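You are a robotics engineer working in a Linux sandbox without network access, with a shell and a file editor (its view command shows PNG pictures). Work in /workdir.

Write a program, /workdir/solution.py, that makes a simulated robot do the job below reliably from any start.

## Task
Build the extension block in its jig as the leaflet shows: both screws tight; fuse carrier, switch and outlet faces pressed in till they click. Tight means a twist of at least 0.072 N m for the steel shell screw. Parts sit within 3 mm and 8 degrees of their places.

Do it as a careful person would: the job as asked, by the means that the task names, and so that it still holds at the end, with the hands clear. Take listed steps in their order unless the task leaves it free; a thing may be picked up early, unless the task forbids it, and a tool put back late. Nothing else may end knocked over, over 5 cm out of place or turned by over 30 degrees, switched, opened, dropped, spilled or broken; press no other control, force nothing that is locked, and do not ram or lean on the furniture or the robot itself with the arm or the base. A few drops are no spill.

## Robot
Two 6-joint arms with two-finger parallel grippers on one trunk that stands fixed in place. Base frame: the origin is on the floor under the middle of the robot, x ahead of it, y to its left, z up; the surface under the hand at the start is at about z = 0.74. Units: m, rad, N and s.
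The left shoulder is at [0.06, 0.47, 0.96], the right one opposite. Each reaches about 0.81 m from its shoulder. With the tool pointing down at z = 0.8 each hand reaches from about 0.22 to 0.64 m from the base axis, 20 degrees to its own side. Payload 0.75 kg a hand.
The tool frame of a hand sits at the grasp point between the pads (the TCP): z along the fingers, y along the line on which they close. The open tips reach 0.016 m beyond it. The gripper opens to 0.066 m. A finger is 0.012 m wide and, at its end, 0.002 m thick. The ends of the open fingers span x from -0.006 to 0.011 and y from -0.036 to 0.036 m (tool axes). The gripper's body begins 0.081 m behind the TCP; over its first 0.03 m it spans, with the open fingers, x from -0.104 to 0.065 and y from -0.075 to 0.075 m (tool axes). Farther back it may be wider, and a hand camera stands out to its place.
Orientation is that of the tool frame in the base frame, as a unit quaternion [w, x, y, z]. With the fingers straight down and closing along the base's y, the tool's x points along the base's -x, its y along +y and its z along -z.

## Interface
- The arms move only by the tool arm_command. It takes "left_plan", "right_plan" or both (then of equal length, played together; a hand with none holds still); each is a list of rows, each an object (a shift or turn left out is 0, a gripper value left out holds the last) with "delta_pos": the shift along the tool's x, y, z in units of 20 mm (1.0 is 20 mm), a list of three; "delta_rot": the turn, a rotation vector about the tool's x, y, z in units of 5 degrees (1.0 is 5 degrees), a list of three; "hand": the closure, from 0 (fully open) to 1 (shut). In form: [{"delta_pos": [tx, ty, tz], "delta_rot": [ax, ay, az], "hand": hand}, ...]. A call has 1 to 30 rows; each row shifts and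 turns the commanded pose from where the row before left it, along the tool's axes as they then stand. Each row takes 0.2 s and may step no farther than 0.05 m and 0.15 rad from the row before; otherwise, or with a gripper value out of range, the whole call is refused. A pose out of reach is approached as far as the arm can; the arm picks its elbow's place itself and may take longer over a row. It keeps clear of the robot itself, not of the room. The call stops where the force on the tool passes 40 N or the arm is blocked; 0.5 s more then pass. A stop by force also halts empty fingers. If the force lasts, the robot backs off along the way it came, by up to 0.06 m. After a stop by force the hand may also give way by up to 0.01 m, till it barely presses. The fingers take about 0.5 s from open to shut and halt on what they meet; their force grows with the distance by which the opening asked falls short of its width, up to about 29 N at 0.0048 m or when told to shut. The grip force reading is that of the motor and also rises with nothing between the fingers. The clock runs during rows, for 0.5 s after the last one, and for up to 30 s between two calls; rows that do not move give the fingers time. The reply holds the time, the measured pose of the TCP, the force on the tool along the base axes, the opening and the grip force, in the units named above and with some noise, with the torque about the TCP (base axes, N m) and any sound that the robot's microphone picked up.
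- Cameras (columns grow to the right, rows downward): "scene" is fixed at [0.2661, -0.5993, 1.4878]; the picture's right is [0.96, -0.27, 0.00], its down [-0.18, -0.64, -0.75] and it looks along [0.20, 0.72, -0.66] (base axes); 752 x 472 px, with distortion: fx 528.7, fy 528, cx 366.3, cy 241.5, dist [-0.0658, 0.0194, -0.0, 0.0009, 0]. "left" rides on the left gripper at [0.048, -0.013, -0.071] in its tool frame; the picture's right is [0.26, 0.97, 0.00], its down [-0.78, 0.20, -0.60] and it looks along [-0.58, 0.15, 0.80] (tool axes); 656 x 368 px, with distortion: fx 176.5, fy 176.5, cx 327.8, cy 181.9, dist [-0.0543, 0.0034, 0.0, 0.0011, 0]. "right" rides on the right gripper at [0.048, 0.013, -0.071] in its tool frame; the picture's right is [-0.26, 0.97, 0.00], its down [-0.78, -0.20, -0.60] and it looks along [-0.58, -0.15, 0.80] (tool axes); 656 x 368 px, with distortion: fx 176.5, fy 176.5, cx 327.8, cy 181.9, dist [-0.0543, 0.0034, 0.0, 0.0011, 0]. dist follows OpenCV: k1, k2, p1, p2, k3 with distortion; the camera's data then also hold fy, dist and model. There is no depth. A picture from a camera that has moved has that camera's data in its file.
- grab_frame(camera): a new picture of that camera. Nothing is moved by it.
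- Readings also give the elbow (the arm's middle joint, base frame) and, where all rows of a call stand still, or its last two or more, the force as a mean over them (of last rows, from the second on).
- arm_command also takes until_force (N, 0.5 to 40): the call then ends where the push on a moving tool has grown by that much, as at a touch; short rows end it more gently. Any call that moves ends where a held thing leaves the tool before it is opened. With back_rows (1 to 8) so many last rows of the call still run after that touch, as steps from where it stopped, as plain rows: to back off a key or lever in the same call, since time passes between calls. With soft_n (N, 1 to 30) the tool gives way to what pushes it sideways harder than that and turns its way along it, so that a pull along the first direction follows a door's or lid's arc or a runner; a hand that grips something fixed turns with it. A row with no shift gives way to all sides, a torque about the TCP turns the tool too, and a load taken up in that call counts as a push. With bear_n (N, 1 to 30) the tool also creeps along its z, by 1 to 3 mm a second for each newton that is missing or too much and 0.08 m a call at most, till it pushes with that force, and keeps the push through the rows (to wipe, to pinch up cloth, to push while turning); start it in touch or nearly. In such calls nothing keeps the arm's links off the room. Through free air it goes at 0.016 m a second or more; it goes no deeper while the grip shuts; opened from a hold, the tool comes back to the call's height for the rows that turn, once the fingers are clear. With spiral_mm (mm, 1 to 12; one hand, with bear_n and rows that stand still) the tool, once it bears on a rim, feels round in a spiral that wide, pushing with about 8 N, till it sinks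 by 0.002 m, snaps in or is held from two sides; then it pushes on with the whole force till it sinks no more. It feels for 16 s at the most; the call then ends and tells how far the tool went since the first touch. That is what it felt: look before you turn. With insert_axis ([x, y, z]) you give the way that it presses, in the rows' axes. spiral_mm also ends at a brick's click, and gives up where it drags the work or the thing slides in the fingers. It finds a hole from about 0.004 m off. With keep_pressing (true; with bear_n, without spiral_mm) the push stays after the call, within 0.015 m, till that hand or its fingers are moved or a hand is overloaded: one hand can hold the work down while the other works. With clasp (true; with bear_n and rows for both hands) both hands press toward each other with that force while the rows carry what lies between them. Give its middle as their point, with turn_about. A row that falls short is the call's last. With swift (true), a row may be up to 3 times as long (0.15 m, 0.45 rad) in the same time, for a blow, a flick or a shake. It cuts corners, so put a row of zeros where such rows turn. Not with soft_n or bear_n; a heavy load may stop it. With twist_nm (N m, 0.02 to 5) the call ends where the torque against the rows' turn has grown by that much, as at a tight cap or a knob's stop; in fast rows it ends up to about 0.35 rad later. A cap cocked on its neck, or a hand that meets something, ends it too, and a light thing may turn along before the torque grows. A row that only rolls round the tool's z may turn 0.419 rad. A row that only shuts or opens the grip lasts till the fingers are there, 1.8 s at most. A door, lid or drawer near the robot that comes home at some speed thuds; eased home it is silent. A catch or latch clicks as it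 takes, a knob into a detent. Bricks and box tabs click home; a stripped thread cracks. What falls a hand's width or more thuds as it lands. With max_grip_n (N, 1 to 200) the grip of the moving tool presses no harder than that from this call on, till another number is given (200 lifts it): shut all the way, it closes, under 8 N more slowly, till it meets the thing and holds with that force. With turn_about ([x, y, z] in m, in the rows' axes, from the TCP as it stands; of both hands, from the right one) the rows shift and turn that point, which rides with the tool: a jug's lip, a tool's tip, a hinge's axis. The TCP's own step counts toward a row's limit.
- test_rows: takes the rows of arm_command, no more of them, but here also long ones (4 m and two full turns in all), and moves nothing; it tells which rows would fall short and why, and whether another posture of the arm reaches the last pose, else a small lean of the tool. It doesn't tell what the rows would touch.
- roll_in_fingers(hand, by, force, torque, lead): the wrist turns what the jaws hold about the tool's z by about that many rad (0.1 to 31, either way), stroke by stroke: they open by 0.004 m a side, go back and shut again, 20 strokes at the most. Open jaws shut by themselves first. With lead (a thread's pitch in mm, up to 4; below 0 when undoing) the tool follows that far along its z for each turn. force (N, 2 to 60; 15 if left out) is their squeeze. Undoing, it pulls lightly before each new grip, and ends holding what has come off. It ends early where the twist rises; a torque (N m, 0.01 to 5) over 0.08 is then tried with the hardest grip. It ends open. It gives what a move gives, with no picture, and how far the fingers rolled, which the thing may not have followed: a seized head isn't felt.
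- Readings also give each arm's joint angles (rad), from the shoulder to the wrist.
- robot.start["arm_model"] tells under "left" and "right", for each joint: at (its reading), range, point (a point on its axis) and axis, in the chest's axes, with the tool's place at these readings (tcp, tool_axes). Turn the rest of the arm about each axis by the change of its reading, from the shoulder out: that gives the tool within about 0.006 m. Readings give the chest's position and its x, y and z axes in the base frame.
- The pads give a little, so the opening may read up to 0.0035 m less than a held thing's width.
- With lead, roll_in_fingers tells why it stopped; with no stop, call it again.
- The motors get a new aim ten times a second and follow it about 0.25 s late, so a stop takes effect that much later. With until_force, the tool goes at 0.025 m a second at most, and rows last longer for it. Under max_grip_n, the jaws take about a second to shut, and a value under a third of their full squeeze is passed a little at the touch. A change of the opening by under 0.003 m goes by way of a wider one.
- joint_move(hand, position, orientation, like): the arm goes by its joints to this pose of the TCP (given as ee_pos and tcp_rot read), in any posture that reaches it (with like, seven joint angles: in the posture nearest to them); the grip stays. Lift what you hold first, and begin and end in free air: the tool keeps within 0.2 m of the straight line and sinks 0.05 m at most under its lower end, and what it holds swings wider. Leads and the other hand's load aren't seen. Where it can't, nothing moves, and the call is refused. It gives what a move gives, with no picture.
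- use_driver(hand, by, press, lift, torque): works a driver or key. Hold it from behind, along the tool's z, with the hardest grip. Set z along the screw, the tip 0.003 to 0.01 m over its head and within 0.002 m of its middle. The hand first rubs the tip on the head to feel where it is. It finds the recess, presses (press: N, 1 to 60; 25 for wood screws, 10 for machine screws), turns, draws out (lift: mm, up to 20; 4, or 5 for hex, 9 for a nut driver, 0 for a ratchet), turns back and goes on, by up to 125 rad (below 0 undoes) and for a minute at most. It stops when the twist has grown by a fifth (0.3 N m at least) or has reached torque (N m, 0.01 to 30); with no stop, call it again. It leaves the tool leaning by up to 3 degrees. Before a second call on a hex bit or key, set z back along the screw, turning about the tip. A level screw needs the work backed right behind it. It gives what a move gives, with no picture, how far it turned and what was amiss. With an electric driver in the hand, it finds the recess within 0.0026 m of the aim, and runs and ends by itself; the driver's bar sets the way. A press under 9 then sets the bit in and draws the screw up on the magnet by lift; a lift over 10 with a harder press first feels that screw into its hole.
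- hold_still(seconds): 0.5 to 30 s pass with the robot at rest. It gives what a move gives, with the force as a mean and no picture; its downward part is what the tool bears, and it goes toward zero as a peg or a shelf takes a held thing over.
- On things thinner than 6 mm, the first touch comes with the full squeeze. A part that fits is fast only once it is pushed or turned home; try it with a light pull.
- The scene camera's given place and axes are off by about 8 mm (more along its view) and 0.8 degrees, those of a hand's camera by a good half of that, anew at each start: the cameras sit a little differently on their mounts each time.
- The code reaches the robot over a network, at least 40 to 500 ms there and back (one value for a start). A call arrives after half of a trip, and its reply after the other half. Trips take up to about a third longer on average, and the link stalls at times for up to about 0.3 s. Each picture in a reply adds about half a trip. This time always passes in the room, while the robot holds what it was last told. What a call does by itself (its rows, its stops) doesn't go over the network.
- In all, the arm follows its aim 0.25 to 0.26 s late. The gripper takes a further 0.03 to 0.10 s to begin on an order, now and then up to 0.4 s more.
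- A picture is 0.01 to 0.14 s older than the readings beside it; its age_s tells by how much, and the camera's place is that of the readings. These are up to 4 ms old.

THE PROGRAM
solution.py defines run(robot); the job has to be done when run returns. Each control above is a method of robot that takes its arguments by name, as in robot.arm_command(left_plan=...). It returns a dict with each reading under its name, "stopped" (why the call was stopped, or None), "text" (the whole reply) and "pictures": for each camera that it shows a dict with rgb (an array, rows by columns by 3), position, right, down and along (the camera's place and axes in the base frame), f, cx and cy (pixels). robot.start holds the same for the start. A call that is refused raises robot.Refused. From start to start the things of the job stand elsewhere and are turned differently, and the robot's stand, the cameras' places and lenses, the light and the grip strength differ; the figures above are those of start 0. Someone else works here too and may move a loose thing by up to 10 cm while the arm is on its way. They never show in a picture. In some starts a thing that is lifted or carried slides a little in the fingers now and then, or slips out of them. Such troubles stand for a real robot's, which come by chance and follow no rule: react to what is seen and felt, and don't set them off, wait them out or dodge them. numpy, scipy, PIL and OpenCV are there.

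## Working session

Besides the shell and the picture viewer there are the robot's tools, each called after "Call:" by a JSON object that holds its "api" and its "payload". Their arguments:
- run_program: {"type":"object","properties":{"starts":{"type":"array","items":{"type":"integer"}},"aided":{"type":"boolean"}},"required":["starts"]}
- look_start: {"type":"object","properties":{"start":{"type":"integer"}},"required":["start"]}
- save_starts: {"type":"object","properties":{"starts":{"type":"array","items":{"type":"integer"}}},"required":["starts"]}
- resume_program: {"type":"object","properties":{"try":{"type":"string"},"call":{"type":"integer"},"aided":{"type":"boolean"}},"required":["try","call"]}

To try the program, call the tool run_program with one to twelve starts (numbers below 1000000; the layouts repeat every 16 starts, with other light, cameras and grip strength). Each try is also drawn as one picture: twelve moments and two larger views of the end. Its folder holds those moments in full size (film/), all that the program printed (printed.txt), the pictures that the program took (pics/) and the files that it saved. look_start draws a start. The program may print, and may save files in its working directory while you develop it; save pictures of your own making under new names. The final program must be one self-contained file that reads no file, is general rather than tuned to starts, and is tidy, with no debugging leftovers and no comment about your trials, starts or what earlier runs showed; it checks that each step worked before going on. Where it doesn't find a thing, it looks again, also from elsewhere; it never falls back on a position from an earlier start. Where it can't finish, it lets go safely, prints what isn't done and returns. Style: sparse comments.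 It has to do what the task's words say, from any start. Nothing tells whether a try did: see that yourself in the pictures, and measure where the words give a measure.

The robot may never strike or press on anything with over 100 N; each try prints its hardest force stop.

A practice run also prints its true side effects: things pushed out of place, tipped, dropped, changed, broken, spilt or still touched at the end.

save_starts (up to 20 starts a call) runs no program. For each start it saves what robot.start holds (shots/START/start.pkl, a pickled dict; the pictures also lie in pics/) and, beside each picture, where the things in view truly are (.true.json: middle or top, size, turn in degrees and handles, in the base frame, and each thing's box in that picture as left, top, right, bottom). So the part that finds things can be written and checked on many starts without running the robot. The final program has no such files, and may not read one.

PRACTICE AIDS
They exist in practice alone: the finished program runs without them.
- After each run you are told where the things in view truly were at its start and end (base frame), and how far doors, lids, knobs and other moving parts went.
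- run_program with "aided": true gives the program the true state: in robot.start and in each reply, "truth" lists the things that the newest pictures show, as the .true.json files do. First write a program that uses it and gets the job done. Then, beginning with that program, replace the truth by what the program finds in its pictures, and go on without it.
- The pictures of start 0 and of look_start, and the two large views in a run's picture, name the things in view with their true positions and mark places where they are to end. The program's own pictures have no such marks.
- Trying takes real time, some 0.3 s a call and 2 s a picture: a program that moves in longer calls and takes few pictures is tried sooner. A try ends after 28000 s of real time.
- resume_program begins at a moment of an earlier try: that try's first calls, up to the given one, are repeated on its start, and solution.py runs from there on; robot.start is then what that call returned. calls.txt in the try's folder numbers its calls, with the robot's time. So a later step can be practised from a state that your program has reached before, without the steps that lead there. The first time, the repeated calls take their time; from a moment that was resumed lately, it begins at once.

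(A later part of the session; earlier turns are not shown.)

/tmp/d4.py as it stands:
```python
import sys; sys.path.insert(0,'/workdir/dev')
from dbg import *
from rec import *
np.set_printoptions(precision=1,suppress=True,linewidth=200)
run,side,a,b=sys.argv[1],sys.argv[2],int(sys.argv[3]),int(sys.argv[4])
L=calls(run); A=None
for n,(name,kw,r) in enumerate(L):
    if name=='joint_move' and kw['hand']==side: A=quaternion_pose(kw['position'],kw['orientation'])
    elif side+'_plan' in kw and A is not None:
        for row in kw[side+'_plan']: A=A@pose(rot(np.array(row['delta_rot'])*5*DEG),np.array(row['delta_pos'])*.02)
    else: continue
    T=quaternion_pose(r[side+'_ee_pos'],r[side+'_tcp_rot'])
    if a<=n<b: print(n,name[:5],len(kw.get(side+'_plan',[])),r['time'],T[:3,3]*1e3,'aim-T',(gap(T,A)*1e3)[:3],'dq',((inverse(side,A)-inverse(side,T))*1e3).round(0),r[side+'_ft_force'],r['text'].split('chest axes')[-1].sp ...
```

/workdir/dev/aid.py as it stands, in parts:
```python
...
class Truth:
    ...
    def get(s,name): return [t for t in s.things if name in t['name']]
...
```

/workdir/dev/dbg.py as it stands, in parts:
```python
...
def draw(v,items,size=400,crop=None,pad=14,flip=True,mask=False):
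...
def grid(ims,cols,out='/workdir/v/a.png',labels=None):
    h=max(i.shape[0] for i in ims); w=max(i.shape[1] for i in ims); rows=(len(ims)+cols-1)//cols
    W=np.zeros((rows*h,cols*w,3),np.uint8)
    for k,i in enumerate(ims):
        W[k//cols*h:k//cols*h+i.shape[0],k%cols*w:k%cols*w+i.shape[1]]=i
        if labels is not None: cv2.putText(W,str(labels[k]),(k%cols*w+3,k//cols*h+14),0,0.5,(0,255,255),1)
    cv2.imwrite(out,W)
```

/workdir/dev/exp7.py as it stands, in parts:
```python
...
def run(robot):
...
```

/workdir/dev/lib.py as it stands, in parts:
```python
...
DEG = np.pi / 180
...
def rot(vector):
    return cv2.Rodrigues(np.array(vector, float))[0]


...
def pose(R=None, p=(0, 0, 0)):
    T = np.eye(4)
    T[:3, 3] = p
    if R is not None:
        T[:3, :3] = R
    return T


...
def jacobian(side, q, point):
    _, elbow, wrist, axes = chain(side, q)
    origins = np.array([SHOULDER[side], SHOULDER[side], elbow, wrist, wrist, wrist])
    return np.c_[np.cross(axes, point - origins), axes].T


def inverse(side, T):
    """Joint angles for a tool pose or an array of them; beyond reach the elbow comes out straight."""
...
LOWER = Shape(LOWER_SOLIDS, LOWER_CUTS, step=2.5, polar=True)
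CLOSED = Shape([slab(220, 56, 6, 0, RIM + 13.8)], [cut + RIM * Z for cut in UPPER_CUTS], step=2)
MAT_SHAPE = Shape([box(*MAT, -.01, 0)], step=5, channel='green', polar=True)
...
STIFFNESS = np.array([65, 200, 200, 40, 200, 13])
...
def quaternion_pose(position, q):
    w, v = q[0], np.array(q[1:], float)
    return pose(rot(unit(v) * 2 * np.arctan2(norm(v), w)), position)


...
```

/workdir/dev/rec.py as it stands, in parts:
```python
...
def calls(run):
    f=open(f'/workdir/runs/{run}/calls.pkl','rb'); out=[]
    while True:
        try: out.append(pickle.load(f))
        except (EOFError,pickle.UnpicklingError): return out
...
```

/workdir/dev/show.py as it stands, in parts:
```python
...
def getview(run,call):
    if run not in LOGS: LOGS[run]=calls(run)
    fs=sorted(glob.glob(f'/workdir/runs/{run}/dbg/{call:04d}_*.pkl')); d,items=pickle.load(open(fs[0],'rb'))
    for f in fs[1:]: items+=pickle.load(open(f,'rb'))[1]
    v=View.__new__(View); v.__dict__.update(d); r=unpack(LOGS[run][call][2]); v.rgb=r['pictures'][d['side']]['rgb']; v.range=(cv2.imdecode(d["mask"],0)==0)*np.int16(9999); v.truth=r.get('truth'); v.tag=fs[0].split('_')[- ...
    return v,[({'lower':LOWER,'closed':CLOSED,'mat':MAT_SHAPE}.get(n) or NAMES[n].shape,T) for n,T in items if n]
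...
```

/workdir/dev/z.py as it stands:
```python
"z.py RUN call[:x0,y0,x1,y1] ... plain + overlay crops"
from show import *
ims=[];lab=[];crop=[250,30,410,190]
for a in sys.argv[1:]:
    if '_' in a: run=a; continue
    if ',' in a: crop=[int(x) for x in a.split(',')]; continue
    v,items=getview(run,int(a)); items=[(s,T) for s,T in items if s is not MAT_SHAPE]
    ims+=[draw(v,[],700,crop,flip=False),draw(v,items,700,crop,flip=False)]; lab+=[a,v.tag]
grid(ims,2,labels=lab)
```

```bash
cd /workdir; sed -i "s/A=quaternion_pose(kw\['position'\],kw\['orientation'\])/A=quaternion_pose(r[side+'_ee_pos'],r[side+'_tcp_rot'])/" /tmp/d4.py; sed -i "s/,r\[side+'_ft_force'\],r\['text'\].*$/,'q',((inverse(side,T)*1e3+500)%1000-500).round(0),r[side+'_ft_force'])/" /tmp/d4.py; cp /tmp/d4.py dev/d4.py;  python3 /tmp/d4.py 014_start5 left 12 32 | cut -c1-200; sed -n '/^\[17 /,/^\[31 /p' runs/014_start5/log.txt | grep "steer\|look" | cut -c1-100;  python3 /tmp/d4.py 014_start5 left 87 117 | cut -c1-200;  sed -n '/^\[93 /,/^\[116 /p' runs/014_start5/log.txt | grep "steer\|look" | cut -c1-100
```

```text
12 arm_c 6 1168.9 [415.4 247.1 810.1] aim-T [ 6.4 -4.9 11. ] dq [ -0. -16. -18.  -5.   6.   7.] q [ 452.  459. -190.  -35. -143.   20.] [0.4, 0.4, -5.8]
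13 arm_c 30 1176.0 [422.7  86.1 845.3] aim-T [ 1.7 -4.8  2.7] dq [ -3.   7. -21.  -3.   5.   1.] q [ 195. -283.  202.  -25.  203. -372.] [-8.1, 8.8, 0.8]
14 arm_c 4 1177.7 [423.2  85.  820.3] aim-T [-0.8 -1.4 -1.3] dq [-2.  6. -8. -3.  6.  3.] q [ 194. -248.  225.  -26.  138. -375.] [0.9, -0.7, 2.4]
15 joint 0 1178.7 [422.2  85.8 818.8] aim-T [0. 0. 0.] dq [0. 0. 0. 0. 0. 0.] q [ 195. -246.  227.  -28.  140. -373.] [2.1, -1.5, 2.4]
16 arm_c 3 1180.2 [424.7  83.5 802.5] aim-T [ 3.5 -0.6  2.5] dq [  5.   3. -16.  -3.   9.   7.] q [ 197. -217.  231.  -33.   95. -368.] [-6.2, 5.7, 1.9]
18 arm_c 1 1182.1 [425.4  85.9 800. ] aim-T [ 4.2 -0.5  3.1] dq [  5.   4. -19.  -0.  11.  11.] q [ 199. -208.  222.  -26.  109. -363.] [-9.0, 7.2, 2.4]
19 arm_c 2 1183.3 [425.5  84.8 796.2] aim-T [ 2.8 -4.   2.9] dq [ -0.   4. -18.  -4.   2.   5.] q [ 199. -198.  218.  -31.  104. -355.] [-7.2, 8.1, 1.6]
20 arm_c 1 1184.4 [424.5  86.1 791.2] aim-T [ 2.  -2.3 10.6] dq [ -0. -15. -10.   0.  13.  -1.] q [ 199. -197.  233.  -31.   85. -354.] [8.0, -9.1, -3.1]
22 arm_c 1 1186.1 [425.4  85.1 789. ] aim-T [ 2.1 -2.   7.9] dq [  1. -13.  -4.  -2.   4.  -4.] q [ 198. -198.  244.  -29.   62. -359.] [6.0, -5.1, -1.4]
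23 arm_c 1 1187.2 [425.4  85.1 788.9] aim-T [ 2.2 -2.2  8. ] dq [  1. -13.  -4.  -2.   3.  -7.] q [ 198. -198.  244.  -29.   61. -359.] [3.2, -3.5, -1.2]
24 arm_c 1 1188.2 [425.9  84.6 788.9] aim-T [ 1.9 -1.8  8. ] dq [  0. -11.  -8.   0.   9.  -8.] q [ 199. -199.  247.  -31.   54. -360.] [5.8, -5.0, -1.4]
25 arm_c 1 1189.2 [425.4  85.4 787.5] aim-T [ 1.4 -1.6  9.3] dq [  1. -13.  -9.  -2.  15.  -0.] q [ 199. -197.  248.  -29.   54. -364.] [7.1, -6.3, -1.8]
26 arm_c 1 1190.3 [424.2  85.7 787.4] aim-T [ 2.5 -2.7  9.5] dq [  0. -12. -11.  -1.  10.   5.] q [ 199. -198.  250.  -34.   57. -363.] [-0.8, 0.5, -2.4]
27 arm_c 1 1191.3 [424.7  85.4 787.8] aim-T [ 3.9 -2.3  9.1] dq [  1. -12. -10.   4.   4.   5.] q [ 198. -198.  249.  -31.   57. -360.] [-0.9, -0.1, -1.7]
28 arm_c 1 1192.4 [424.9  85.4 787.9] aim-T [ 4.2 -2.5  9. ] dq [  1. -11. -11.   4.   5.   3.] q [ 198. -199.  251.  -29.   54. -362.] [-3.0, 2.6, -2.1]
29 arm_c 3 1193.8 [424.8  85.6 784.7] aim-T [-1.4  1.4 -2.4] dq [ 1.  8. -7. -2. 14. -3.] q [ 197. -200.  263.  -27.   34. -359.] [1.1, -2.1, 4.0]
30 arm_c 3 1195.3 [425.   85.5 784.4] aim-T [-1.7  1.7 -5.3] dq [-0. 11. -3. -0.  7.  1.] q [ 197. -203.  272.  -27.   20. -360.] [3.6, -4.5, 9.0]
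[17 1180s c4]    look 0.53 264 [-1.1 -1.2 -0.   2.9 -1.   6.7]
[21 1184s c4]    look 0.45 243 [ 0.3 -0.8  0.1  0.9  4.9  0.2]
[21 1184s c4]     steer [ -0.  -12.9  -5.2]
[22 1186s c4]     steer [-0.  -1.4 -2.9]
[23 1187s c4]     steer [-0.  -1.2 -2.9]
[24 1188s c4]     steer [ 0.   2.6 -0. ]
[25 1189s c4]     steer [-1.  0.  3.]
[26 1190s c4]     steer [ 2.8 -4.5  2.7]
[27 1191s c4]     steer [ 1.8 -2.5 -0. ]
[31 1195s c4]    look 0.47 234 [-0.3  0.5 -0.1  1.8  0.7 -0.1]
87 joint 0 1278.5 [403.3  82.4 817.8] aim-T [0. 0. 0.] dq [0. 0. 0. 0. 0. 0.] q [ 166. -280.  295.  -35.  105. -398.] [2.3, -1.7, 1.5]
88 arm_c 3 1280.0 [406.2  81.1 804.7] aim-T [ 3.8 -0.   0.3] dq [ 5.  3. -6.  0. -5.  8.] q [ 167. -255.  295.  -30.   72. -398.] [-7.0, 6.7, 2.7]
90 arm_c 1 1281.8 [406.7  80.3 802.3] aim-T [ 3.1  0.4 -0.3] dq [ 8.  4. -6. -9. -2. 16.] q [ 167. -249.  293.  -33.   66. -395.] [-5.6, 5.8, 1.4]
91 arm_c 3 1283.2 [407.2  80.4 798.2] aim-T [ 1.  -0.6 -1.7] dq [-0.  5. -4.  2. -3.  5.] q [ 167. -241.  293.  -31.   58. -386.] [-3.2, 3.8, 2.1]
92 arm_c 1 1284.3 [407.3  80.9 798.2] aim-T [ 0.8 -1.4  5.4] dq [ -0. -14.   7.  -2.  -8.   1.] q [ 167. -241.  292.  -28.   61. -387.] [0.3, -1.0, -1.3]
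94 arm_c 1 1286.0 [408.1  80.7 798.1] aim-T [ 1.4 -2.2  5.6] dq [ -0. -13.   5.  -3. -11.  -3.] q [ 167. -241.  293.  -26.   56. -394.] [-0.5, 1.2, -1.5]
95 arm_c 1 1287.1 [408.8  78.2 797.5] aim-T [ 0.8 -0.8  6.2] dq [  0. -13.   2.  -1.   2.   0.] q [ 167. -241.  297.  -32.   39. -394.] [5.3, -6.1, -1.5]
96 arm_c 1 1288.1 [407.5  81.  797.1] aim-T [ 1.7 -0.7  6.5] dq [ -0. -12.  -2.   5.   4.  -1.] q [ 168. -242.  300.  -28.   49. -392.] [3.4, -4.6, -2.2]
97 arm_c 1 1289.1 [407.7  81.1 797.1] aim-T [ 2.5 -2.6  6.6] dq [  0. -13.   1.   0. -10.   0.] q [ 167. -241.  297.  -26.   52. -394.] [-0.5, 2.1, -1.4]
98 arm_c 1 1290.2 [409.4  79.1 797.2] aim-T [ 1.  -1.8  6.5] dq [ -0. -12.   0.  -2.  -0.  -1.] q [ 168. -241.  298.  -28.   38. -393.] [3.5, -3.3, -2.1]
99 arm_c 1 1291.2 [407.4  81.  797.2] aim-T [ 1.8 -1.8  6.4] dq [ -0. -12.   0.   1.  -3.  -1.] q [ 168. -242.  298.  -28.   52. -393.] [0.2, 0.2, -1.1]
100 arm_c 1 1292.3 [409.4  79.  797. ] aim-T [ 1.2 -1.3  6.7] dq [ -1. -12.  -2.   3.   4.  -3.] q [ 168. -242.  300.  -30.   34. -391.] [4.8, -5.2, -0.6]
101 arm_c 3 1293.7 [407.2  81.1 791.1] aim-T [-0.3  0.7 -4.6] dq [ 0.  9. -0.  1. -4. -0.] q [ 168. -234.  307.  -31.   32. -390.] [-6.0, 5.8, 4.6]
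103 arm_c 2 1295.6 [407.   81.5 792.5] aim-T [ 3.  -3.5 13.3] dq [ -0. -25.  -1.  -0.  -1.  -0.] q [ 168. -241.  314.  -30.   27. -390.] [4.9, -5.5, -5.2]
104 arm_c 1 1296.8 [407.4  80.9 795.4] aim-T [ 2.9 -3.2 11.9] dq [  0. -21.  -3.  -0.   0.   2.] q [ 168. -247.  316.  -30.   26. -392.] [7.3, -9.6, -3.7]
105 arm_c 1 1297.8 [407.   82.2 794. ] aim-T [ 1.3 -2.2  6.7] dq [ -0. -12.  -2.  -2.   0.  -1.] q [ 168. -248.  324.  -28.   19. -391.] [4.0, -3.6, -1.7]
106 arm_c 1 1298.8 [406.3  81.6 793.1] aim-T [ 2.  -1.7  6.3] dq [  0. -12.   0.   1.  -4.   7.] q [ 168. -250.  330.  -32.   10. -392.] [4.4, -4.9, -0.6]
107 arm_c 1 1299.9 [407.1  81.6 792.2] aim-T [ 2.7 -1.   7.2] dq [  2. -12.  -4.   3.   4.   5.] q [ 167. -250.  334.  -25.    1. -388.] [5.0, -7.8, -2.3]
108 arm_c 1 1301.0 [407.2  82.1 792.2] aim-T [ 1.4 -0.9  7.1] dq [  2. -12.  -3.  -2.   7.  -2.] q [ 167. -249.  333.  -23.    3. -392.] [4.8, -5.4, -2.0]
109 arm_c 1 1302.0 [405.7  82.7 792.1] aim-T [ 2.6 -2.3  7.3] dq [  2. -10.  -7.  -4.   3.   4.] q [ 166. -251.  337.  -25.    5. -394.] [0.0, -0.3, -1.4]
110 arm_c 1 1303.0 [405.8  82.7 792.2] aim-T [ 4.5 -2.7  7.3] dq [  2. -10.  -7.   3.  -5.   4.] q [ 166. -251.  337.  -25.    5. -394.] [0.5, 0.6, -1.1]
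111 arm_c 1 1304.1 [407.3  81.3 792.4] aim-T [ 3.9 -1.9  7.1] dq [  2. -13.  -1.   4.  -7.   4.] q [ 167. -249.  331.  -25.    2. -394.] [0.7, -0.5, -1.3]
112 arm_c 1 1305.1 [406.6  82.3 792.1] aim-T [ 3.3 -2.1  7.3] dq [  1. -13.  -2.   2.  -5.   0.] q [ 167. -249.  332.  -26.    8. -391.] [-2.4, 2.8, -1.0]
113 arm_c 3 1306.5 [405.6  83.5 787.9] aim-T [-0.5  0.5 -1.5] dq [-0.  3. -0.  0.  1.  2.] q [ 167. -244.  338.  -26.    0. -393.] [0.3, 0.1, 1.8]
114 arm_c 3 1308.0 [404.8  84.  785.1] aim-T [-0.7  1.2 -2.8] dq [ 0.  4.  2.  0. -1.  0.] q [ 167. -240.  342.  -26.   -5. -393.] [-2.1, 1.8, 3.6]
115 arm_c 3 1309.4 [405.   83.8 784.4] aim-T [-1.7  1.9 -4.9] dq [ 0.  8.  3. -0.  1.  0.] q [ 167. -240.  345.  -26.  -12. -393.] [1.5, -1.3, 4.3]
[93 1284s c8]    look 0.53 232 [ 0.1 -0.1 -0.1  0.8  2.4  0.5]
[93 1284s c8]     steer [ 0.  -8.5 -7.2]
[94 1286s c8]     steer [-1.9 -4.8 -0. ]
[95 1287s c8]     steer [ 5.1  8.3 -0. ]
[96 1288s c8]     steer [-0.  -5.8 -0. ]
[97 1289s c8]     steer [-1.7 -5.8 -0. ]
[98 1290s c8]     steer [-0.   7.5 -0. ]
[99 1291s c8]     steer [ 0.  -6.5 -0. ]
[102 1294s c8]    look 0.53 213 [-0.2 -0.1  0.4  0.7  0.8  0.9]
[105 1298s c8]     steer [-1.1 -4.6  2.5]
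[106 1299s c8]     steer [ 4.3 -2.7  2.5]
[107 1300s c8]     steer [ 0.   2.  -4.2]
[108 1301s c8]     steer [-2.  0. -0.]
[109 1302s c8]     steer [ 1.9 -6.4  0. ]
[110 1303s c8]     steer [ 1.5 -6.3  0. ]
[111 1304s c8]     steer [0.  3.3 0. ]
[116 1309s c8]    look 0.49 197 [ 0.9 -1.6 -0.2  0.  -0.7  0.1]
```

```bash
cd /workdir; for s in 6 8 12 13 2 5 15; do echo start $s; grep PASS runs/011_start$s/log.txt | sed 's/.*PASS //' | awk '{for(i=1;i<=NF;i++) if($i=="lean") {k=$1" "$i$(i+1)" "$(i+2); r[k]=r[k] ($(i+4)=="IN"?"I":"."); if(!(k in o)){o[k]=++n; K[n]=k}}} END{for(j=1;j<=n;j++) print "  ",K[j],r[K[j]]}'; done; cd dev; python3 z.py 014_start5 260,90,400,210 143 156
```

```text
start 6
start 8
start 12
start 13
start 2
start 5
   upper lean2 F1.5 I
   screw lean4 F1.5 ............................
   outlet lean4 F1.5 ..............
start 15
```

View /workdir/v/a.png

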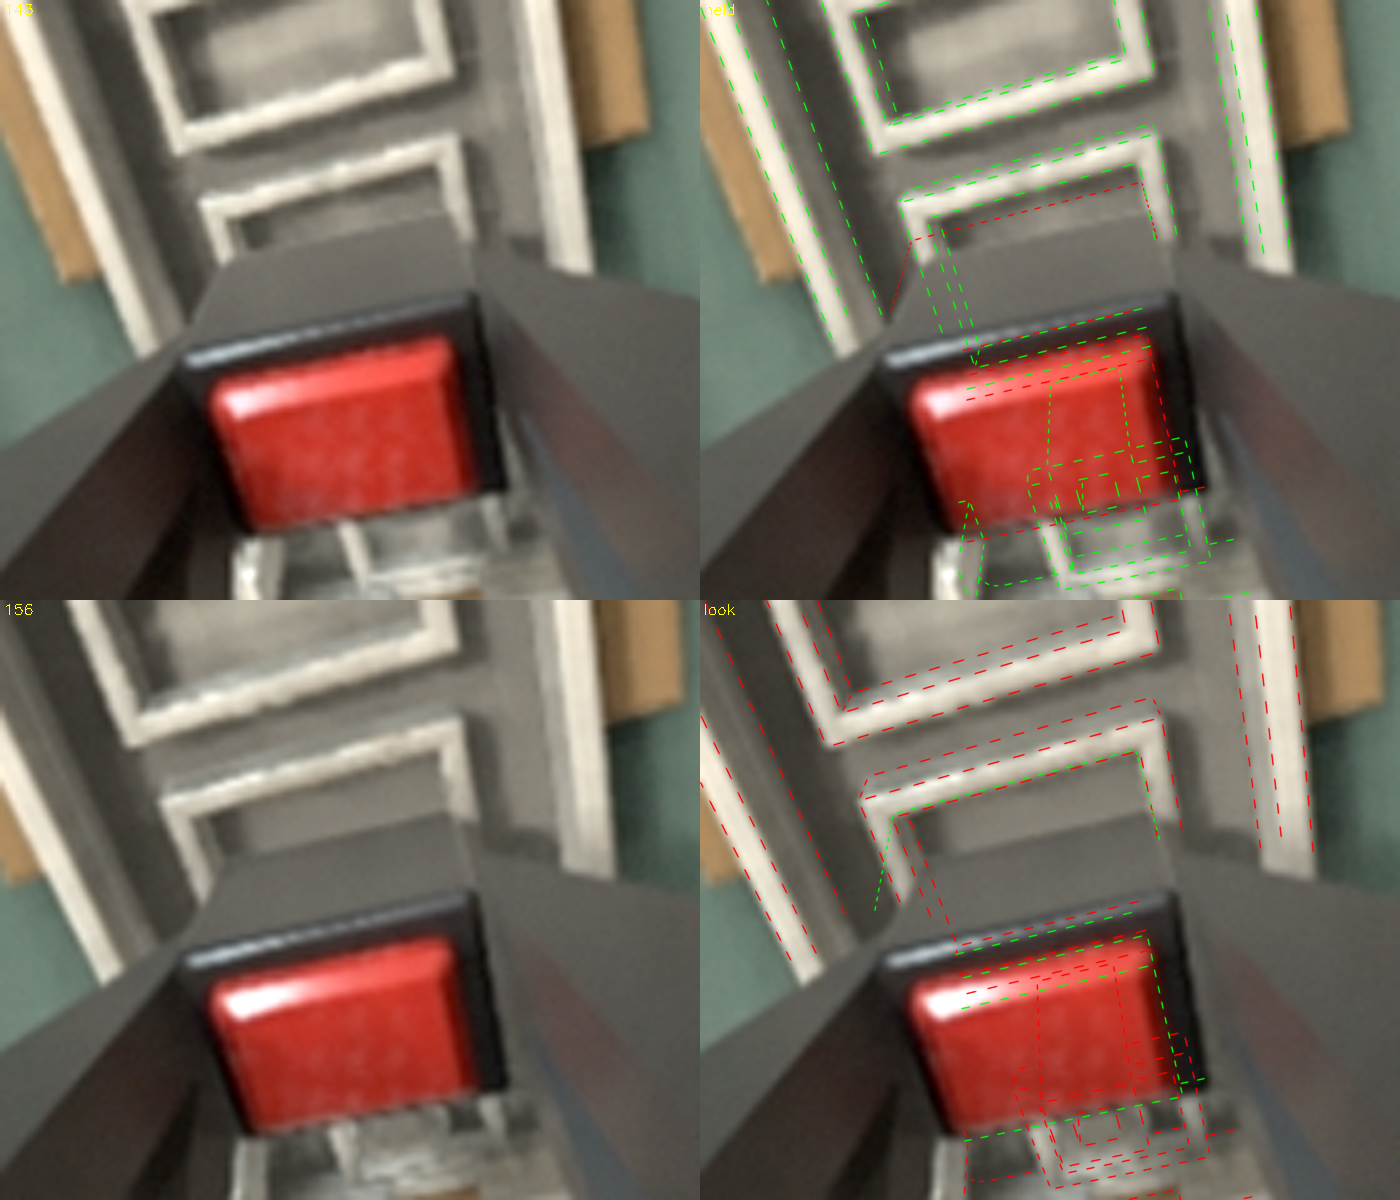

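```bash
cd /workdir; for r in runs/01[0-4]_*; do echo $r $(grep "  held" $r/log.txt | sed 's/^\[\([0-9]*\) [^]]*\] *held \([a-z]*\).*/\1:\2/' | awk -F: '{if($2!=l) printf " %s",$2; l=$2; printf " %s",$1}'); done | cut -c1-400
```

```text
runs/010_start14
runs/010_start2
runs/010_start4
runs/010_start5
runs/011_start12
runs/011_start13
runs/011_start15 upper 183 outlet 199 215 232
runs/011_start2
runs/011_start5 outlet 291 308 switch 324 screw 343 361 upper 444 screw 518 535 585 633 673 699 732 760 787 outlet 821 869 911 937
runs/011_start6 upper 335 outlet 355 371 cord 391
runs/011_start8 upper 178 outlet 196
runs/012_start5 contact 16 22 31 33 40 48 50 62 74 81 90 92 98 100 107 117 124 134 145 147 154 158 160 172 184 191 200 202 213 215 222 232 237 switch 259 379 388 390 401 403 410 420 432 443 445 452 461 463 470 480 487 497 508 510 517 526 528 535 545 557 564 573 575 586 588 595 605 612 622 629 639 652 cord 687 703 709 714 716 727 729 736 746 753 763 774 776 783 792 794 806 813 823 834 836 847 849 8
runs/013_start5 contact 16
runs/014_start5 contact 17 21 31 38 49 55 65 69 89 93 116 120 switch 143 147 179 186 197 204 220 226 237 243 267 273 284 290 323
```

```bash
cd /workdir/dev; cat > zz.py <<'E'
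"zz.py [-o] RUN call ... crops"
from show import *
ims=[];lab=[];crop=[260,80,400,220]; over='-o' in sys.argv
for a in sys.argv[1:]:
    if a[0]=='-': continue
    if '_' in a: run=a; continue
    if ',' in a: crop=[int(x) for x in a.split(',')]; continue
    v,items=getview(run,int(a)); items=[(s,T) for s,T in items if s is not MAT_SHAPE and s is not LOWER and s is not CLOSED]
    ims+=[draw(v,items if over else [],460,crop,flip=False)]; lab+=[run[1:3]+' '+a]
grid(ims,3,labels=lab)
E
python3 zz.py 011_start5 343 518 585 699 821 869 012_start5 687 703 011_start5 220,0,440,220 444
```

```text
(no output)
```

View /workdir/v/a.png

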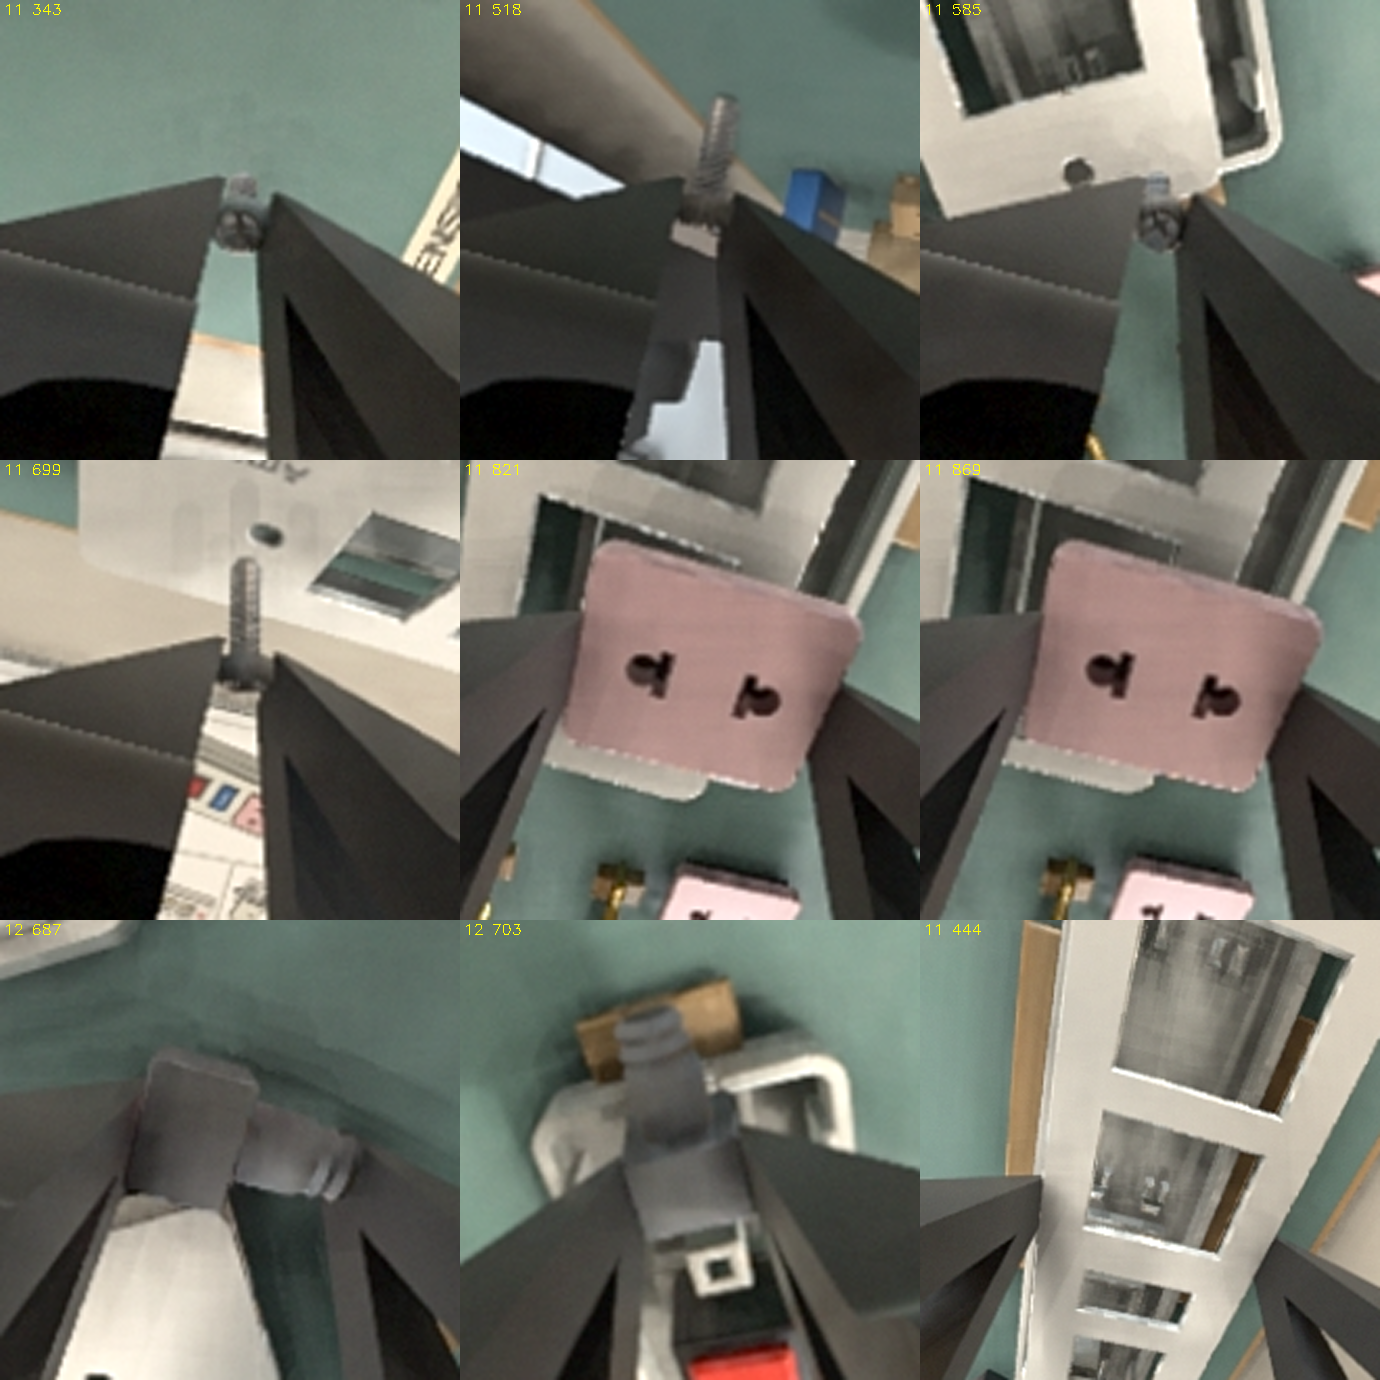

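```bash
cd /workdir/dev; cat > d5.py <<'E'
from dbg import *
from rec import *
np.set_printoptions(precision=0,suppress=True,linewidth=200,formatter={'float':lambda x:f'{x:4.0f}'})
run,side=sys.argv[1],sys.argv[2]; R=[tuple(map(int,a.split('-'))) for a in sys.argv[3:]]
L=calls(run); A=None; q0=None
for n,(name,kw,r) in enumerate(L):
    if side+'_ee_pos' not in r: continue
    T=quaternion_pose(r[side+'_ee_pos'],r[side+'_tcp_rot'])
    if name=='joint_move' and kw['hand']==side: A=T
    elif side+'_plan' in kw and A is not None:
        for row in kw[side+'_plan']: A=A@pose(rot(np.array(row['delta_rot'])*5*DEG),np.array(row['delta_pos'])*.02)
    else: continue
    q=inverse(side,T); tau=-jacobian(side,q,T[:3,3]).T@np.r_[r[side+'_ft_force'],r[side+'_torque']]; dq=(inverse(side,A)-q)*1e3
    if any(a<=n<b for a,b in R): print(f'{n:3d}',name[:3],f"{len(kw.get(side+'_plan',[])):2d}",'mv',(q-q0)*1e3,'dq',dq,'tau/kp',tau/STIFFNESS*1e3,'diff',dq-tau/STIFFNESS*1e3)
    q0=q
E
python3 d5.py 014_start5 left 5-36 85-106
```

```text
  5 arm  1 mv [   0   -0    3   -0   -2    0] dq [  -0  -11    3    0   -4   -0] tau/kp [   1    2    9    0    5   -3] diff [  -1  -13   -5   -0   -9    3]
  7 arm  3 mv [   1   43   17  -12  -57   16] dq [   4    8   -6   -3    2    7] tau/kp [   4    5    2    1   -1    1] diff [   1    3   -7   -5    3    6]
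  8 arm  3 mv [  -1   29  -18   -4  -12    2] dq [   1    4  -10    0   -0    6] tau/kp [  -2   -1  -11   -1   -6    4] diff [   3    5    1    1    6    3]
  9 arm  3 mv [   0    9    8    9  -14   -0] dq [  -0    7   -1    2    1   -6] tau/kp [   1    8    6    0    1   -5] diff [  -2   -1   -8    2   -0   -0]
 10 arm  2 mv [   0    2   -4   -7    5   -3] dq [  -0    7  -14   -0    2   -3] tau/kp [   4    1  -12   -0   -8   -2] diff [  -5    6   -2   -0   10   -1]
 11 arm  5 mv [  -1    2   -3    1    3   -4] dq [   1    5  -11   -4    3   -1] tau/kp [   7    3   -2    2   -3   -8] diff [  -7    2   -9   -6    6    7]
 12 arm  6 mv [   0  -67   -7    1   78  -11] dq [  -0  -16  -18   -5    6    7] tau/kp [  -3  -12   -6   -3    0   -4] diff [   3   -4  -11   -2    5   11]
 13 arm 30 mv [-257  257 -608   10  346 -3393] dq [  -3    7  -21   -3    5    1] tau/kp [  -0   -5  -17   -0  -12   -5] diff [  -3   12   -4   -3   17    6]
 14 arm  4 mv [  -1   35   24   -0  -65   -2] dq [  -2    6   -8   -3    6    3] tau/kp [  -1    7    5   -3    1   -4] diff [  -1   -0  -13   -0    5    7]
 15 joi  0 mv [   0    2    2   -2    2    1] dq [   0    0    0    0    0    0] tau/kp [  -5    8    7   -3    2    3] diff [   5   -8   -7    3   -2   -3]
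 16 arm  3 mv [   2   29    4   -5  -45    5] dq [   5    3  -16   -3    9    7] tau/kp [   4   -2  -11    1   -9    6] diff [   1    5   -4   -4   17    1]
 18 arm  1 mv [   2    9   -9    6   14    5] dq [   5    4  -19   -0   11   11] tau/kp [  10   -2  -15    9  -11   11] diff [  -5    6   -4   -9   22   -0]
 19 arm  2 mv [   0    9   -4   -5   -5    8] dq [  -0    4  -18   -4    2    5] tau/kp [  -4   -5  -16   -3  -11    5] diff [   4    9   -2   -1   13   -1]
 20 arm  1 mv [   0    1   16   -0  -19    1] dq [  -0  -15  -10    0   13   -1] tau/kp [   4    2   16    4   12    1] diff [  -4  -17  -25   -3    2   -2]
 22 arm  1 mv [  -1   -1   10    2  -23   -4] dq [   1  -13   -4   -2    4   -4] tau/kp [  -5    3   11   -5    7   -7] diff [   6  -15  -15    3   -4    3]
 23 arm  1 mv [   0    0    0   -0   -0    0] dq [   1  -13   -4   -2    3   -7] tau/kp [   1    1    6    0    5   -3] diff [  -0  -14  -11   -2   -2   -4]
 24 arm  1 mv [   1   -2    3   -2   -8   -1] dq [   0  -11   -8    0    9   -8] tau/kp [  -4    2   10   -3    7  -10] diff [   4  -13  -18    3    2    1]
 25 arm  1 mv [  -0    2    1    2    1   -4] dq [   1  -13   -9   -2   15   -0] tau/kp [  -5    3   13   -2    9   -9] diff [   5  -16  -22    0    6    9]
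 26 arm  1 mv [   0   -1    2   -5    3    1] dq [   0  -12  -11   -1   10    5] tau/kp [   1   -6   -4    1   -0    3] diff [  -1   -6   -7   -2   10    2]
 27 arm  1 mv [  -0   -0   -1    2   -0    3] dq [   1  -12  -10    4    4    5] tau/kp [   4   -5   -4    7   -1    9] diff [  -3   -7   -6   -2    5   -4]
 28 arm  1 mv [  -1   -1    2    2   -3   -2] dq [   1  -11  -11    4    5    3] tau/kp [   1   -9   -9    5   -4   12] diff [   1   -3   -2   -1    8  -10]
 29 arm  3 mv [  -1   -0   13    2  -20    3] dq [   1    8   -7   -2   14   -3] tau/kp [   5   12    9    0    2    3] diff [  -4   -4  -16   -2   13   -6]
 30 arm  3 mv [   0   -4    9    0  -13   -1] dq [  -0   11   -3   -0    7    1] tau/kp [   3   28   21    2    5    4] diff [  -3  -16  -24   -2    2   -3]
 32 arm  2 mv [  -0  -29   13    3  -16   -0] dq [   0  -23   -7   -3   10    0] tau/kp [  -1   -2   15    1   12    1] diff [   1  -21  -21   -3   -2   -1]
 33 arm  1 mv [  -1   -3    3    0    2   -1] dq [   1  -22  -10   -3    8    1] tau/kp [  -6   -6    4   -2    6    0] diff [   7  -16  -14   -0    3    1]
 34 arm  1 mv [   1   -1   16   -3  -15    2] dq [  -1  -13  -10    3    9   -2] tau/kp [   9    1   11    7    8    4] diff [ -10  -14  -21   -4    1   -7]
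 35 arm  2 mv [   4   12  -50   -6   79    1] dq [   3    4  -17   -3    9    2] tau/kp [   2   -6  -17   -1  -11   -1] diff [   1   10    0   -2   21    4]
 85 arm 30 mv [-321  141 -397  -11  263 -3362] dq [  -5    2  -11   -4    1   -5] tau/kp [  -6    0   -7   -6   -6   -7] diff [   1    2   -4    2    8    2]
 86 arm  5 mv [ -13   47    6   -1  -54 -116] dq [  -3   -1    7   -3   -4   -1] tau/kp [   7    5    3   -0    0   -9] diff [ -10   -6    4   -2   -4    8]
 87 joi  0 mv [   0   -0   11   -0   -6    1] dq [   0    0    0    0    0    0] tau/kp [  -4    5    6   -4    2   -2] diff [   4   -5   -6    4   -2    2]
 88 arm  3 mv [   1   26   -0    4  -33   -0] dq [   5    3   -6    0   -5    8] tau/kp [   5   -1  -13    5  -10    8] diff [   1    4    7   -5    5    0]
 90 arm  1 mv [   0    6   -2   -2   -6    3] dq [   8    4   -6   -9   -2   16] tau/kp [   2   -3  -11   -0   -8    4] diff [   6    6    6   -9    6   11]
 91 arm  3 mv [   0    8    0    2   -8    9] dq [  -0    5   -4    2   -3    5] tau/kp [  -3    1   -6    3   -5   11] diff [   3    4    2   -0    3   -7]
 92 arm  1 mv [   0    0   -1    2    2   -1] dq [  -0  -14    7   -2   -8    1] tau/kp [   4   -2   -0    3    1   -2] diff [  -4  -11    7   -5  -10    3]
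 94 arm  1 mv [   0   -0    1    3   -5   -7] dq [  -0  -13    5   -3  -11   -3] tau/kp [  -3   -5   -4   -2   -1   -5] diff [   3   -8    9   -1  -10    1]
 95 arm  1 mv [  -0   -0    4   -6  -17    0] dq [   0  -13    2   -1    2    0] tau/kp [   2    3   12   -2    8   -8] diff [  -2  -15  -10    2   -6    8]
 96 arm  1 mv [   0   -1    3    4   10    1] dq [  -0  -12   -2    5    4   -1] tau/kp [   4   -1    7    4    6    1] diff [  -4  -11   -9    1   -2   -2]
 97 arm  1 mv [  -0    2   -3    2    4   -1] dq [   0  -13    1    0  -10    0] tau/kp [  -9   -5   -5   -4   -2    2] diff [   9   -8    6    4   -8   -1]
 98 arm  1 mv [   0   -1    1   -2  -15    1] dq [  -0  -12    0   -2   -0   -1] tau/kp [  -3   -2    5   -1    4    1] diff [   3  -10   -5   -1   -4   -2]
 99 arm  1 mv [  -0   -0   -0   -1   14   -0] dq [  -0  -12    0    1   -3   -1] tau/kp [  -3   -3   -1   -2    0    2] diff [   3  -10    2    3   -3   -3]
100 arm  1 mv [   1   -1    3   -2  -18    2] dq [  -1  -12   -2    3    4   -3] tau/kp [  -2    4   11    1    7    4] diff [   1  -16  -13    2   -2   -7]
101 arm  3 mv [  -0    8    6   -1   -2    0] dq [   0    9   -0    1   -4   -0] tau/kp [   5    6   -7    1   -7   -3] diff [  -5    3    7   -0    4    2]
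103 arm  2 mv [   0   -6    7    0   -5    0] dq [  -0  -25   -1   -0   -1   -0] tau/kp [  -1   -7    6    2    7    4] diff [   1  -18   -7   -2   -9   -4]
104 arm  1 mv [  -0   -7    2    0   -1   -2] dq [   0  -21   -3   -0    0    2] tau/kp [   7    0   15    5   12    2] diff [  -7  -21  -18   -5  -11    0]
105 arm  1 mv [   0   -1    8    2   -6    1] dq [  -0  -12   -2   -2    0   -1] tau/kp [  -4    0    7   -1    6   -2] diff [   4  -12   -9   -1   -5    1]
```

```bash
cd /workdir/dev; cat > d6.py <<'E'
from dbg import *
from rec import *
np.set_printoptions(precision=0,suppress=True,linewidth=200,formatter={'float':lambda x:f'{x:4.0f}'})
run,side=sys.argv[1],sys.argv[2]; R=[tuple(map(int,a.split('-'))) for a in sys.argv[3:]]
L=calls(run); A=None; q0=None; sg=np.array([-1,1,1,-1,1,-1]) if side=='left' else np.ones(6)
for n,(name,kw,r) in enumerate(L):
    if side+'_ee_pos' not in r: continue
    T=quaternion_pose(r[side+'_ee_pos'],r[side+'_tcp_rot']); A0=A
    if name=='joint_move' and kw['hand']==side: A=T
    elif side+'_plan' in kw and A is not None:
        for row in kw[side+'_plan']: A=A@pose(rot(np.array(row['delta_rot'])*5*DEG),np.array(row['delta_pos'])*.02)
    else: continue
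    ja=np.array(r[side+'_joint angles']); q=ja[[0,1,3,4,5,6]]*sg; dq=(inverse(side,A)-q)*1e3
    if any(a<=n<b for a,b in R): print(f'{n:3d}',name[:3],f"{len(kw.get(side+'_plan',[])):2d}",'dcmd',(inverse(side,A)-inverse(side,A0))*1e3,'mv',(q-q0)*1e3,'dq',dq,'inv-ja',(inverse(side,T)-q)*1e3,ja[2],r[side+'_ft_force'],r[side+'_torque'])
    q0=q
E
python3 d6.py 014_start5 left 13-36 87-106
```

```text
 13 arm 30 dcmd [-260  280 -612   11  346 -3398] mv [-257  260 -609    9  348 -3393] dq [  -3    6  -21   -3    5   -1] inv-ja [   0   -0    1    1   -0   -2] 0.0 [-8.1, 8.8, 0.8] [-0.04, 0.09, -0.07]
 14 arm  4 dcmd [   0   35   37   -0  -64    0] mv [   0   35   22   -2  -63   -4] dq [  -3    6   -5   -1    4    3] inv-ja [  -1   -0    2    2   -2   -1] 0.0 [0.9, -0.7, 2.4] [0.09, -0.02, -0.05]
 15 joi  0 dcmd [   2   -4    9    1   -3   -2] mv [   0    0    6    0   -2    0] dq [  -0    2   -2   -0    2    1] inv-ja [  -0    2   -2   -0    2    1] 0.0 [2.1, -1.5, 2.4] [0.12, 0.04, 0.04]
 16 arm  3 dcmd [   7   33  -12   -8  -36   12] mv [   2   30    3   -3  -44    6] dq [   5    4  -17   -5   10    7] inv-ja [  -0    1   -1   -2    1   -0] 0.0 [-6.2, 5.7, 1.9] [0.09, 0.0, 0.08]
 18 arm  1 dcmd [   2   10  -13    9   17    9] mv [   2    9   -9    3   13    7] dq [   5    5  -20    1   14    9] inv-ja [  -0    1   -1    2    2   -2] 0.0 [-9.0, 7.2, 2.4] [-0.12, -0.03, 0.15]
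 19 arm  2 dcmd [  -5    9   -3   -8  -14    2] mv [   0   10   -7   -3   -2    7] dq [  -0    4  -16   -4    1    3] inv-ja [  -0    1    2   -0   -1   -1] 0.0 [-7.2, 8.1, 1.6] [0.08, 0.0, 0.07]
 20 arm  1 dcmd [   0  -17   24    4   -8   -5] mv [   0    2   18    0  -21    0] dq [  -0  -15  -10   -0   14   -1] inv-ja [   0    0   -1   -0    1   -0] 0.0 [8.0, -9.1, -3.1] [0.04, 0.07, 0.01]
 22 arm  1 dcmd [   0    1   16   -0  -33   -7] mv [   0   -2   10    0  -25   -2] dq [   0  -11   -5   -0    6   -7] inv-ja [  -1    1   -0    2    3   -3] 0.0 [6.0, -5.1, -1.4] [0.07, 0.02, -0.09]
 23 arm  1 dcmd [   0    0   -0    0   -1   -3] mv [   0    0    0    0    0    0] dq [   0  -11   -5   -0    5   -9] inv-ja [  -1    1   -0    2    2   -3] 0.0 [3.2, -3.5, -1.2] [-0.01, -0.01, -0.04]
 24 arm  1 dcmd [   0   -0    0   -0   -1   -3] mv [   0    0    0    0   -3   -2] dq [   0  -11   -5   -0    7  -10] inv-ja [  -0   -0    3   -0   -2   -2] 0.0 [5.8, -5.0, -1.4] [0.07, 0.13, -0.13]
 25 arm  1 dcmd [  -0   -0    0   -0    7    4] mv [   0    0    7    1   -4   -3] dq [   0  -11  -12   -1   18   -3] inv-ja [  -0    2   -3    1    2   -3] 0.0 [7.1, -6.3, -1.8] [-0.02, 0.09, -0.12]
 26 arm  1 dcmd [   0    0   -0   -4   -2    6] mv [   0    0    0   -5    4    0] dq [   0  -11  -12    0   11    3] inv-ja [  -0    1   -1    1    1   -2] 0.0 [-0.8, 0.5, -2.4] [-0.12, -0.14, 0.04]
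 27 arm  1 dcmd [   0    0   -0    8   -6    2] mv [   0    0    0    5   -2    1] dq [   0  -11  -12    3    7    5] inv-ja [  -1    1   -2   -1    3   -0] 0.0 [-0.9, -0.1, -1.7] [-0.04, 0.13, 0.11]
 28 arm  1 dcmd [   0    0   -0    2   -2   -4] mv [   0    0    0    0    0    0] dq [   0  -11  -12    4    5    1] inv-ja [  -1   -0   -0    1    0   -2] 0.0 [-3.0, 2.6, -2.1] [-0.13, 0.01, 0.16]
 29 arm  3 dcmd [  -1   19   17   -4  -11   -3] mv [  -2    0   11    4  -19    0] dq [   1    7   -5   -3   13   -2] inv-ja [   0   -1    1   -1   -1    1] 0.0 [1.1, -2.1, 4.0] [0.2, -0.03, 0.04]
 30 arm  3 dcmd [  -1   -0   13    2  -20    3] mv [   0   -3    9   -2  -14    2] dq [   0   10   -2    1    7   -1] inv-ja [   0   -1    1    1   -1   -2] 0.0 [3.6, -4.5, 9.0] [0.23, 0.07, 0.05]
 32 arm  2 dcmd [   0  -63    9    0  -13   -1] mv [   0  -30   15    2  -19    0] dq [   0  -23   -8   -1   12   -2] inv-ja [   0    0   -1    2    2   -2] 0.0 [8.7, -9.0, -4.3] [0.03, 0.06, 0.01]
 33 arm  1 dcmd [   0   -3   -0    0    0   -0] mv [   0   -4    2    0    3    0] dq [   0  -22  -10   -1    9   -2] inv-ja [  -0    1    0    2    1   -3] 0.0 [4.4, -3.6, -4.3] [-0.07, -0.03, 0.0]
 34 arm  1 dcmd [  -1    9   16    3  -14   -1] mv [   0    0   16    0  -15    0] dq [  -0  -13  -10    2   10   -3] inv-ja [   0    0    0   -1    1   -0] 0.0 [5.0, -7.0, -2.2] [0.03, 0.07, 0.05]
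 35 arm  2 dcmd [   7   29  -58  -12   79    6] mv [   4   11  -49   -7   78    2] dq [   3    5  -18   -4   11    1] inv-ja [  -0    1   -1   -0    2   -1] 0.0 [-8.2, 8.3, 1.2] [-0.02, -0.08, -0.01]
 87 joi  0 dcmd [   3    1    4    2   -2    2] mv [   0    0    9    0   -3    0] dq [  -0    1    0    0    0   -2] inv-ja [  -0    1    0    0    0   -2] 0.0 [2.3, -1.7, 1.5] [0.1, 0.02, -0.03]
 88 arm  3 dcmd [   6   28   -6    5  -38    8] mv [   1   26    0    4  -33    0] dq [   5    3   -6    1   -5    6] inv-ja [  -0    0   -0    1   -0   -2] 0.0 [-7.0, 6.7, 2.7] [0.02, 0.1, 0.1]
 90 arm  1 dcmd [   3    7   -1  -11   -3   10] mv [   0    5    0   -2   -7    1] dq [   8    5   -8   -8   -1   15] inv-ja [   0    1   -2    0    1   -0] 0.0 [-5.6, 5.8, 1.4] [0.02, -0.07, 0.06]
 91 arm  3 dcmd [  -8   10    1   13   -8   -2] mv [   0    9   -2    2   -7    9] dq [   0    6   -4    3   -2    4] inv-ja [   0    0    0    0    0   -0] 0.0 [-3.2, 3.8, 2.1] [0.01, 0.13, 0.14]
 92 arm  1 dcmd [   0  -19   10   -2   -3   -5] mv [   0    0    0    3    1    0] dq [   0  -13    6   -3   -7   -0] inv-ja [   0    0   -1   -0    2   -1] 0.0 [0.3, -1.0, -1.3] [-0.07, 0.03, -0.03]
 94 arm  1 dcmd [   0    0   -1    2   -7  -11] mv [   0    0    0    0   -3   -5] dq [   0  -13    5   -0  -11   -6] inv-ja [   0    0    0    2    0   -3] 0.0 [-0.5, 1.2, -1.5] [-0.03, 0.03, -0.06]
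 95 arm  1 dcmd [  -0    0   -0   -4   -4    4] mv [   0    0    2   -5  -16    0] dq [   0  -13    3    0    1   -3] inv-ja [   0   -0    2    1   -1   -3] 0.0 [5.3, -6.1, -1.5] [0.08, -0.05, -0.1]
 96 arm  1 dcmd [   0   -0    0   10   12    0] mv [   0    0    4    5   11    0] dq [   0  -13   -1    5    2   -3] inv-ja [   1   -1    1   -0   -2   -1] 0.0 [3.4, -4.6, -2.2] [-0.08, 0.02, 0.01]
 97 arm  1 dcmd [  -0    0   -0   -3  -10   -0] mv [   0    0    0    0    0    0] dq [   0  -13   -1    3   -8   -3] inv-ja [   0    0   -2    2    1   -3] 0.0 [-0.5, 2.1, -1.4] [-0.05, 0.0, 0.02]
 98 arm  1 dcmd [  -0   -0    0   -4   -5   -0] mv [   0    0    0    0  -13    0] dq [   0  -13   -1   -2   -0   -3] inv-ja [   1   -0   -1    0   -0   -2] 0.0 [3.5, -3.3, -2.1] [0.05, 0.07, 0.01]
 99 arm  1 dcmd [   0   -0    0    3   11    0] mv [   0   -2    0   -2   13    0] dq [   0  -11   -1    3   -2   -3] inv-ja [   1    1   -1    2    1   -2] 0.0 [0.2, 0.2, -1.1] [0.01, -0.06, 0.03]
100 arm  1 dcmd [  -0    0   -0    0  -10   -0] mv [   0    0    1    2  -16    0] dq [   0  -11   -2    1    4   -3] inv-ja [   1    1    0   -2   -1    0] 0.0 [4.8, -5.2, -0.6] [0.04, 0.05, 0.05]
101 arm  3 dcmd [   1   29    8   -3  -10    3] mv [   0    7    9   -2   -7    0] dq [   1   11   -3    0    0    0] inv-ja [   1    2   -2   -1    4    1] 0.0 [-6.0, 5.8, 4.6] [-0.1, -0.14, -0.03]
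103 arm  2 dcmd [  -0  -40    6   -1   -2    0] mv [   0   -5    5    0   -2    0] dq [   1  -24   -1   -1   -0    1] inv-ja [   1    0    0   -0    1    1] 0.0 [4.9, -5.5, -5.2] [-0.08, -0.01, 0.05]
104 arm  1 dcmd [   0   -3   -0    0    0   -0] mv [   0   -5    2    0   -1    0] dq [   1  -22   -3   -1    1    1] inv-ja [   1   -1   -0   -0    1   -1] 0.0 [7.3, -9.6, -3.7] [0.04, 0.01, 0.02]
105 arm  1 dcmd [  -0    8    9    0   -6   -2] mv [   0   -4    9    2   -7    0] dq [   1  -10   -3   -2    2   -1] inv-ja [   1    2   -1    0    1   -0] 0.0 [4.0, -3.6, -1.7] [-0.1, -0.02, -0.03]
```

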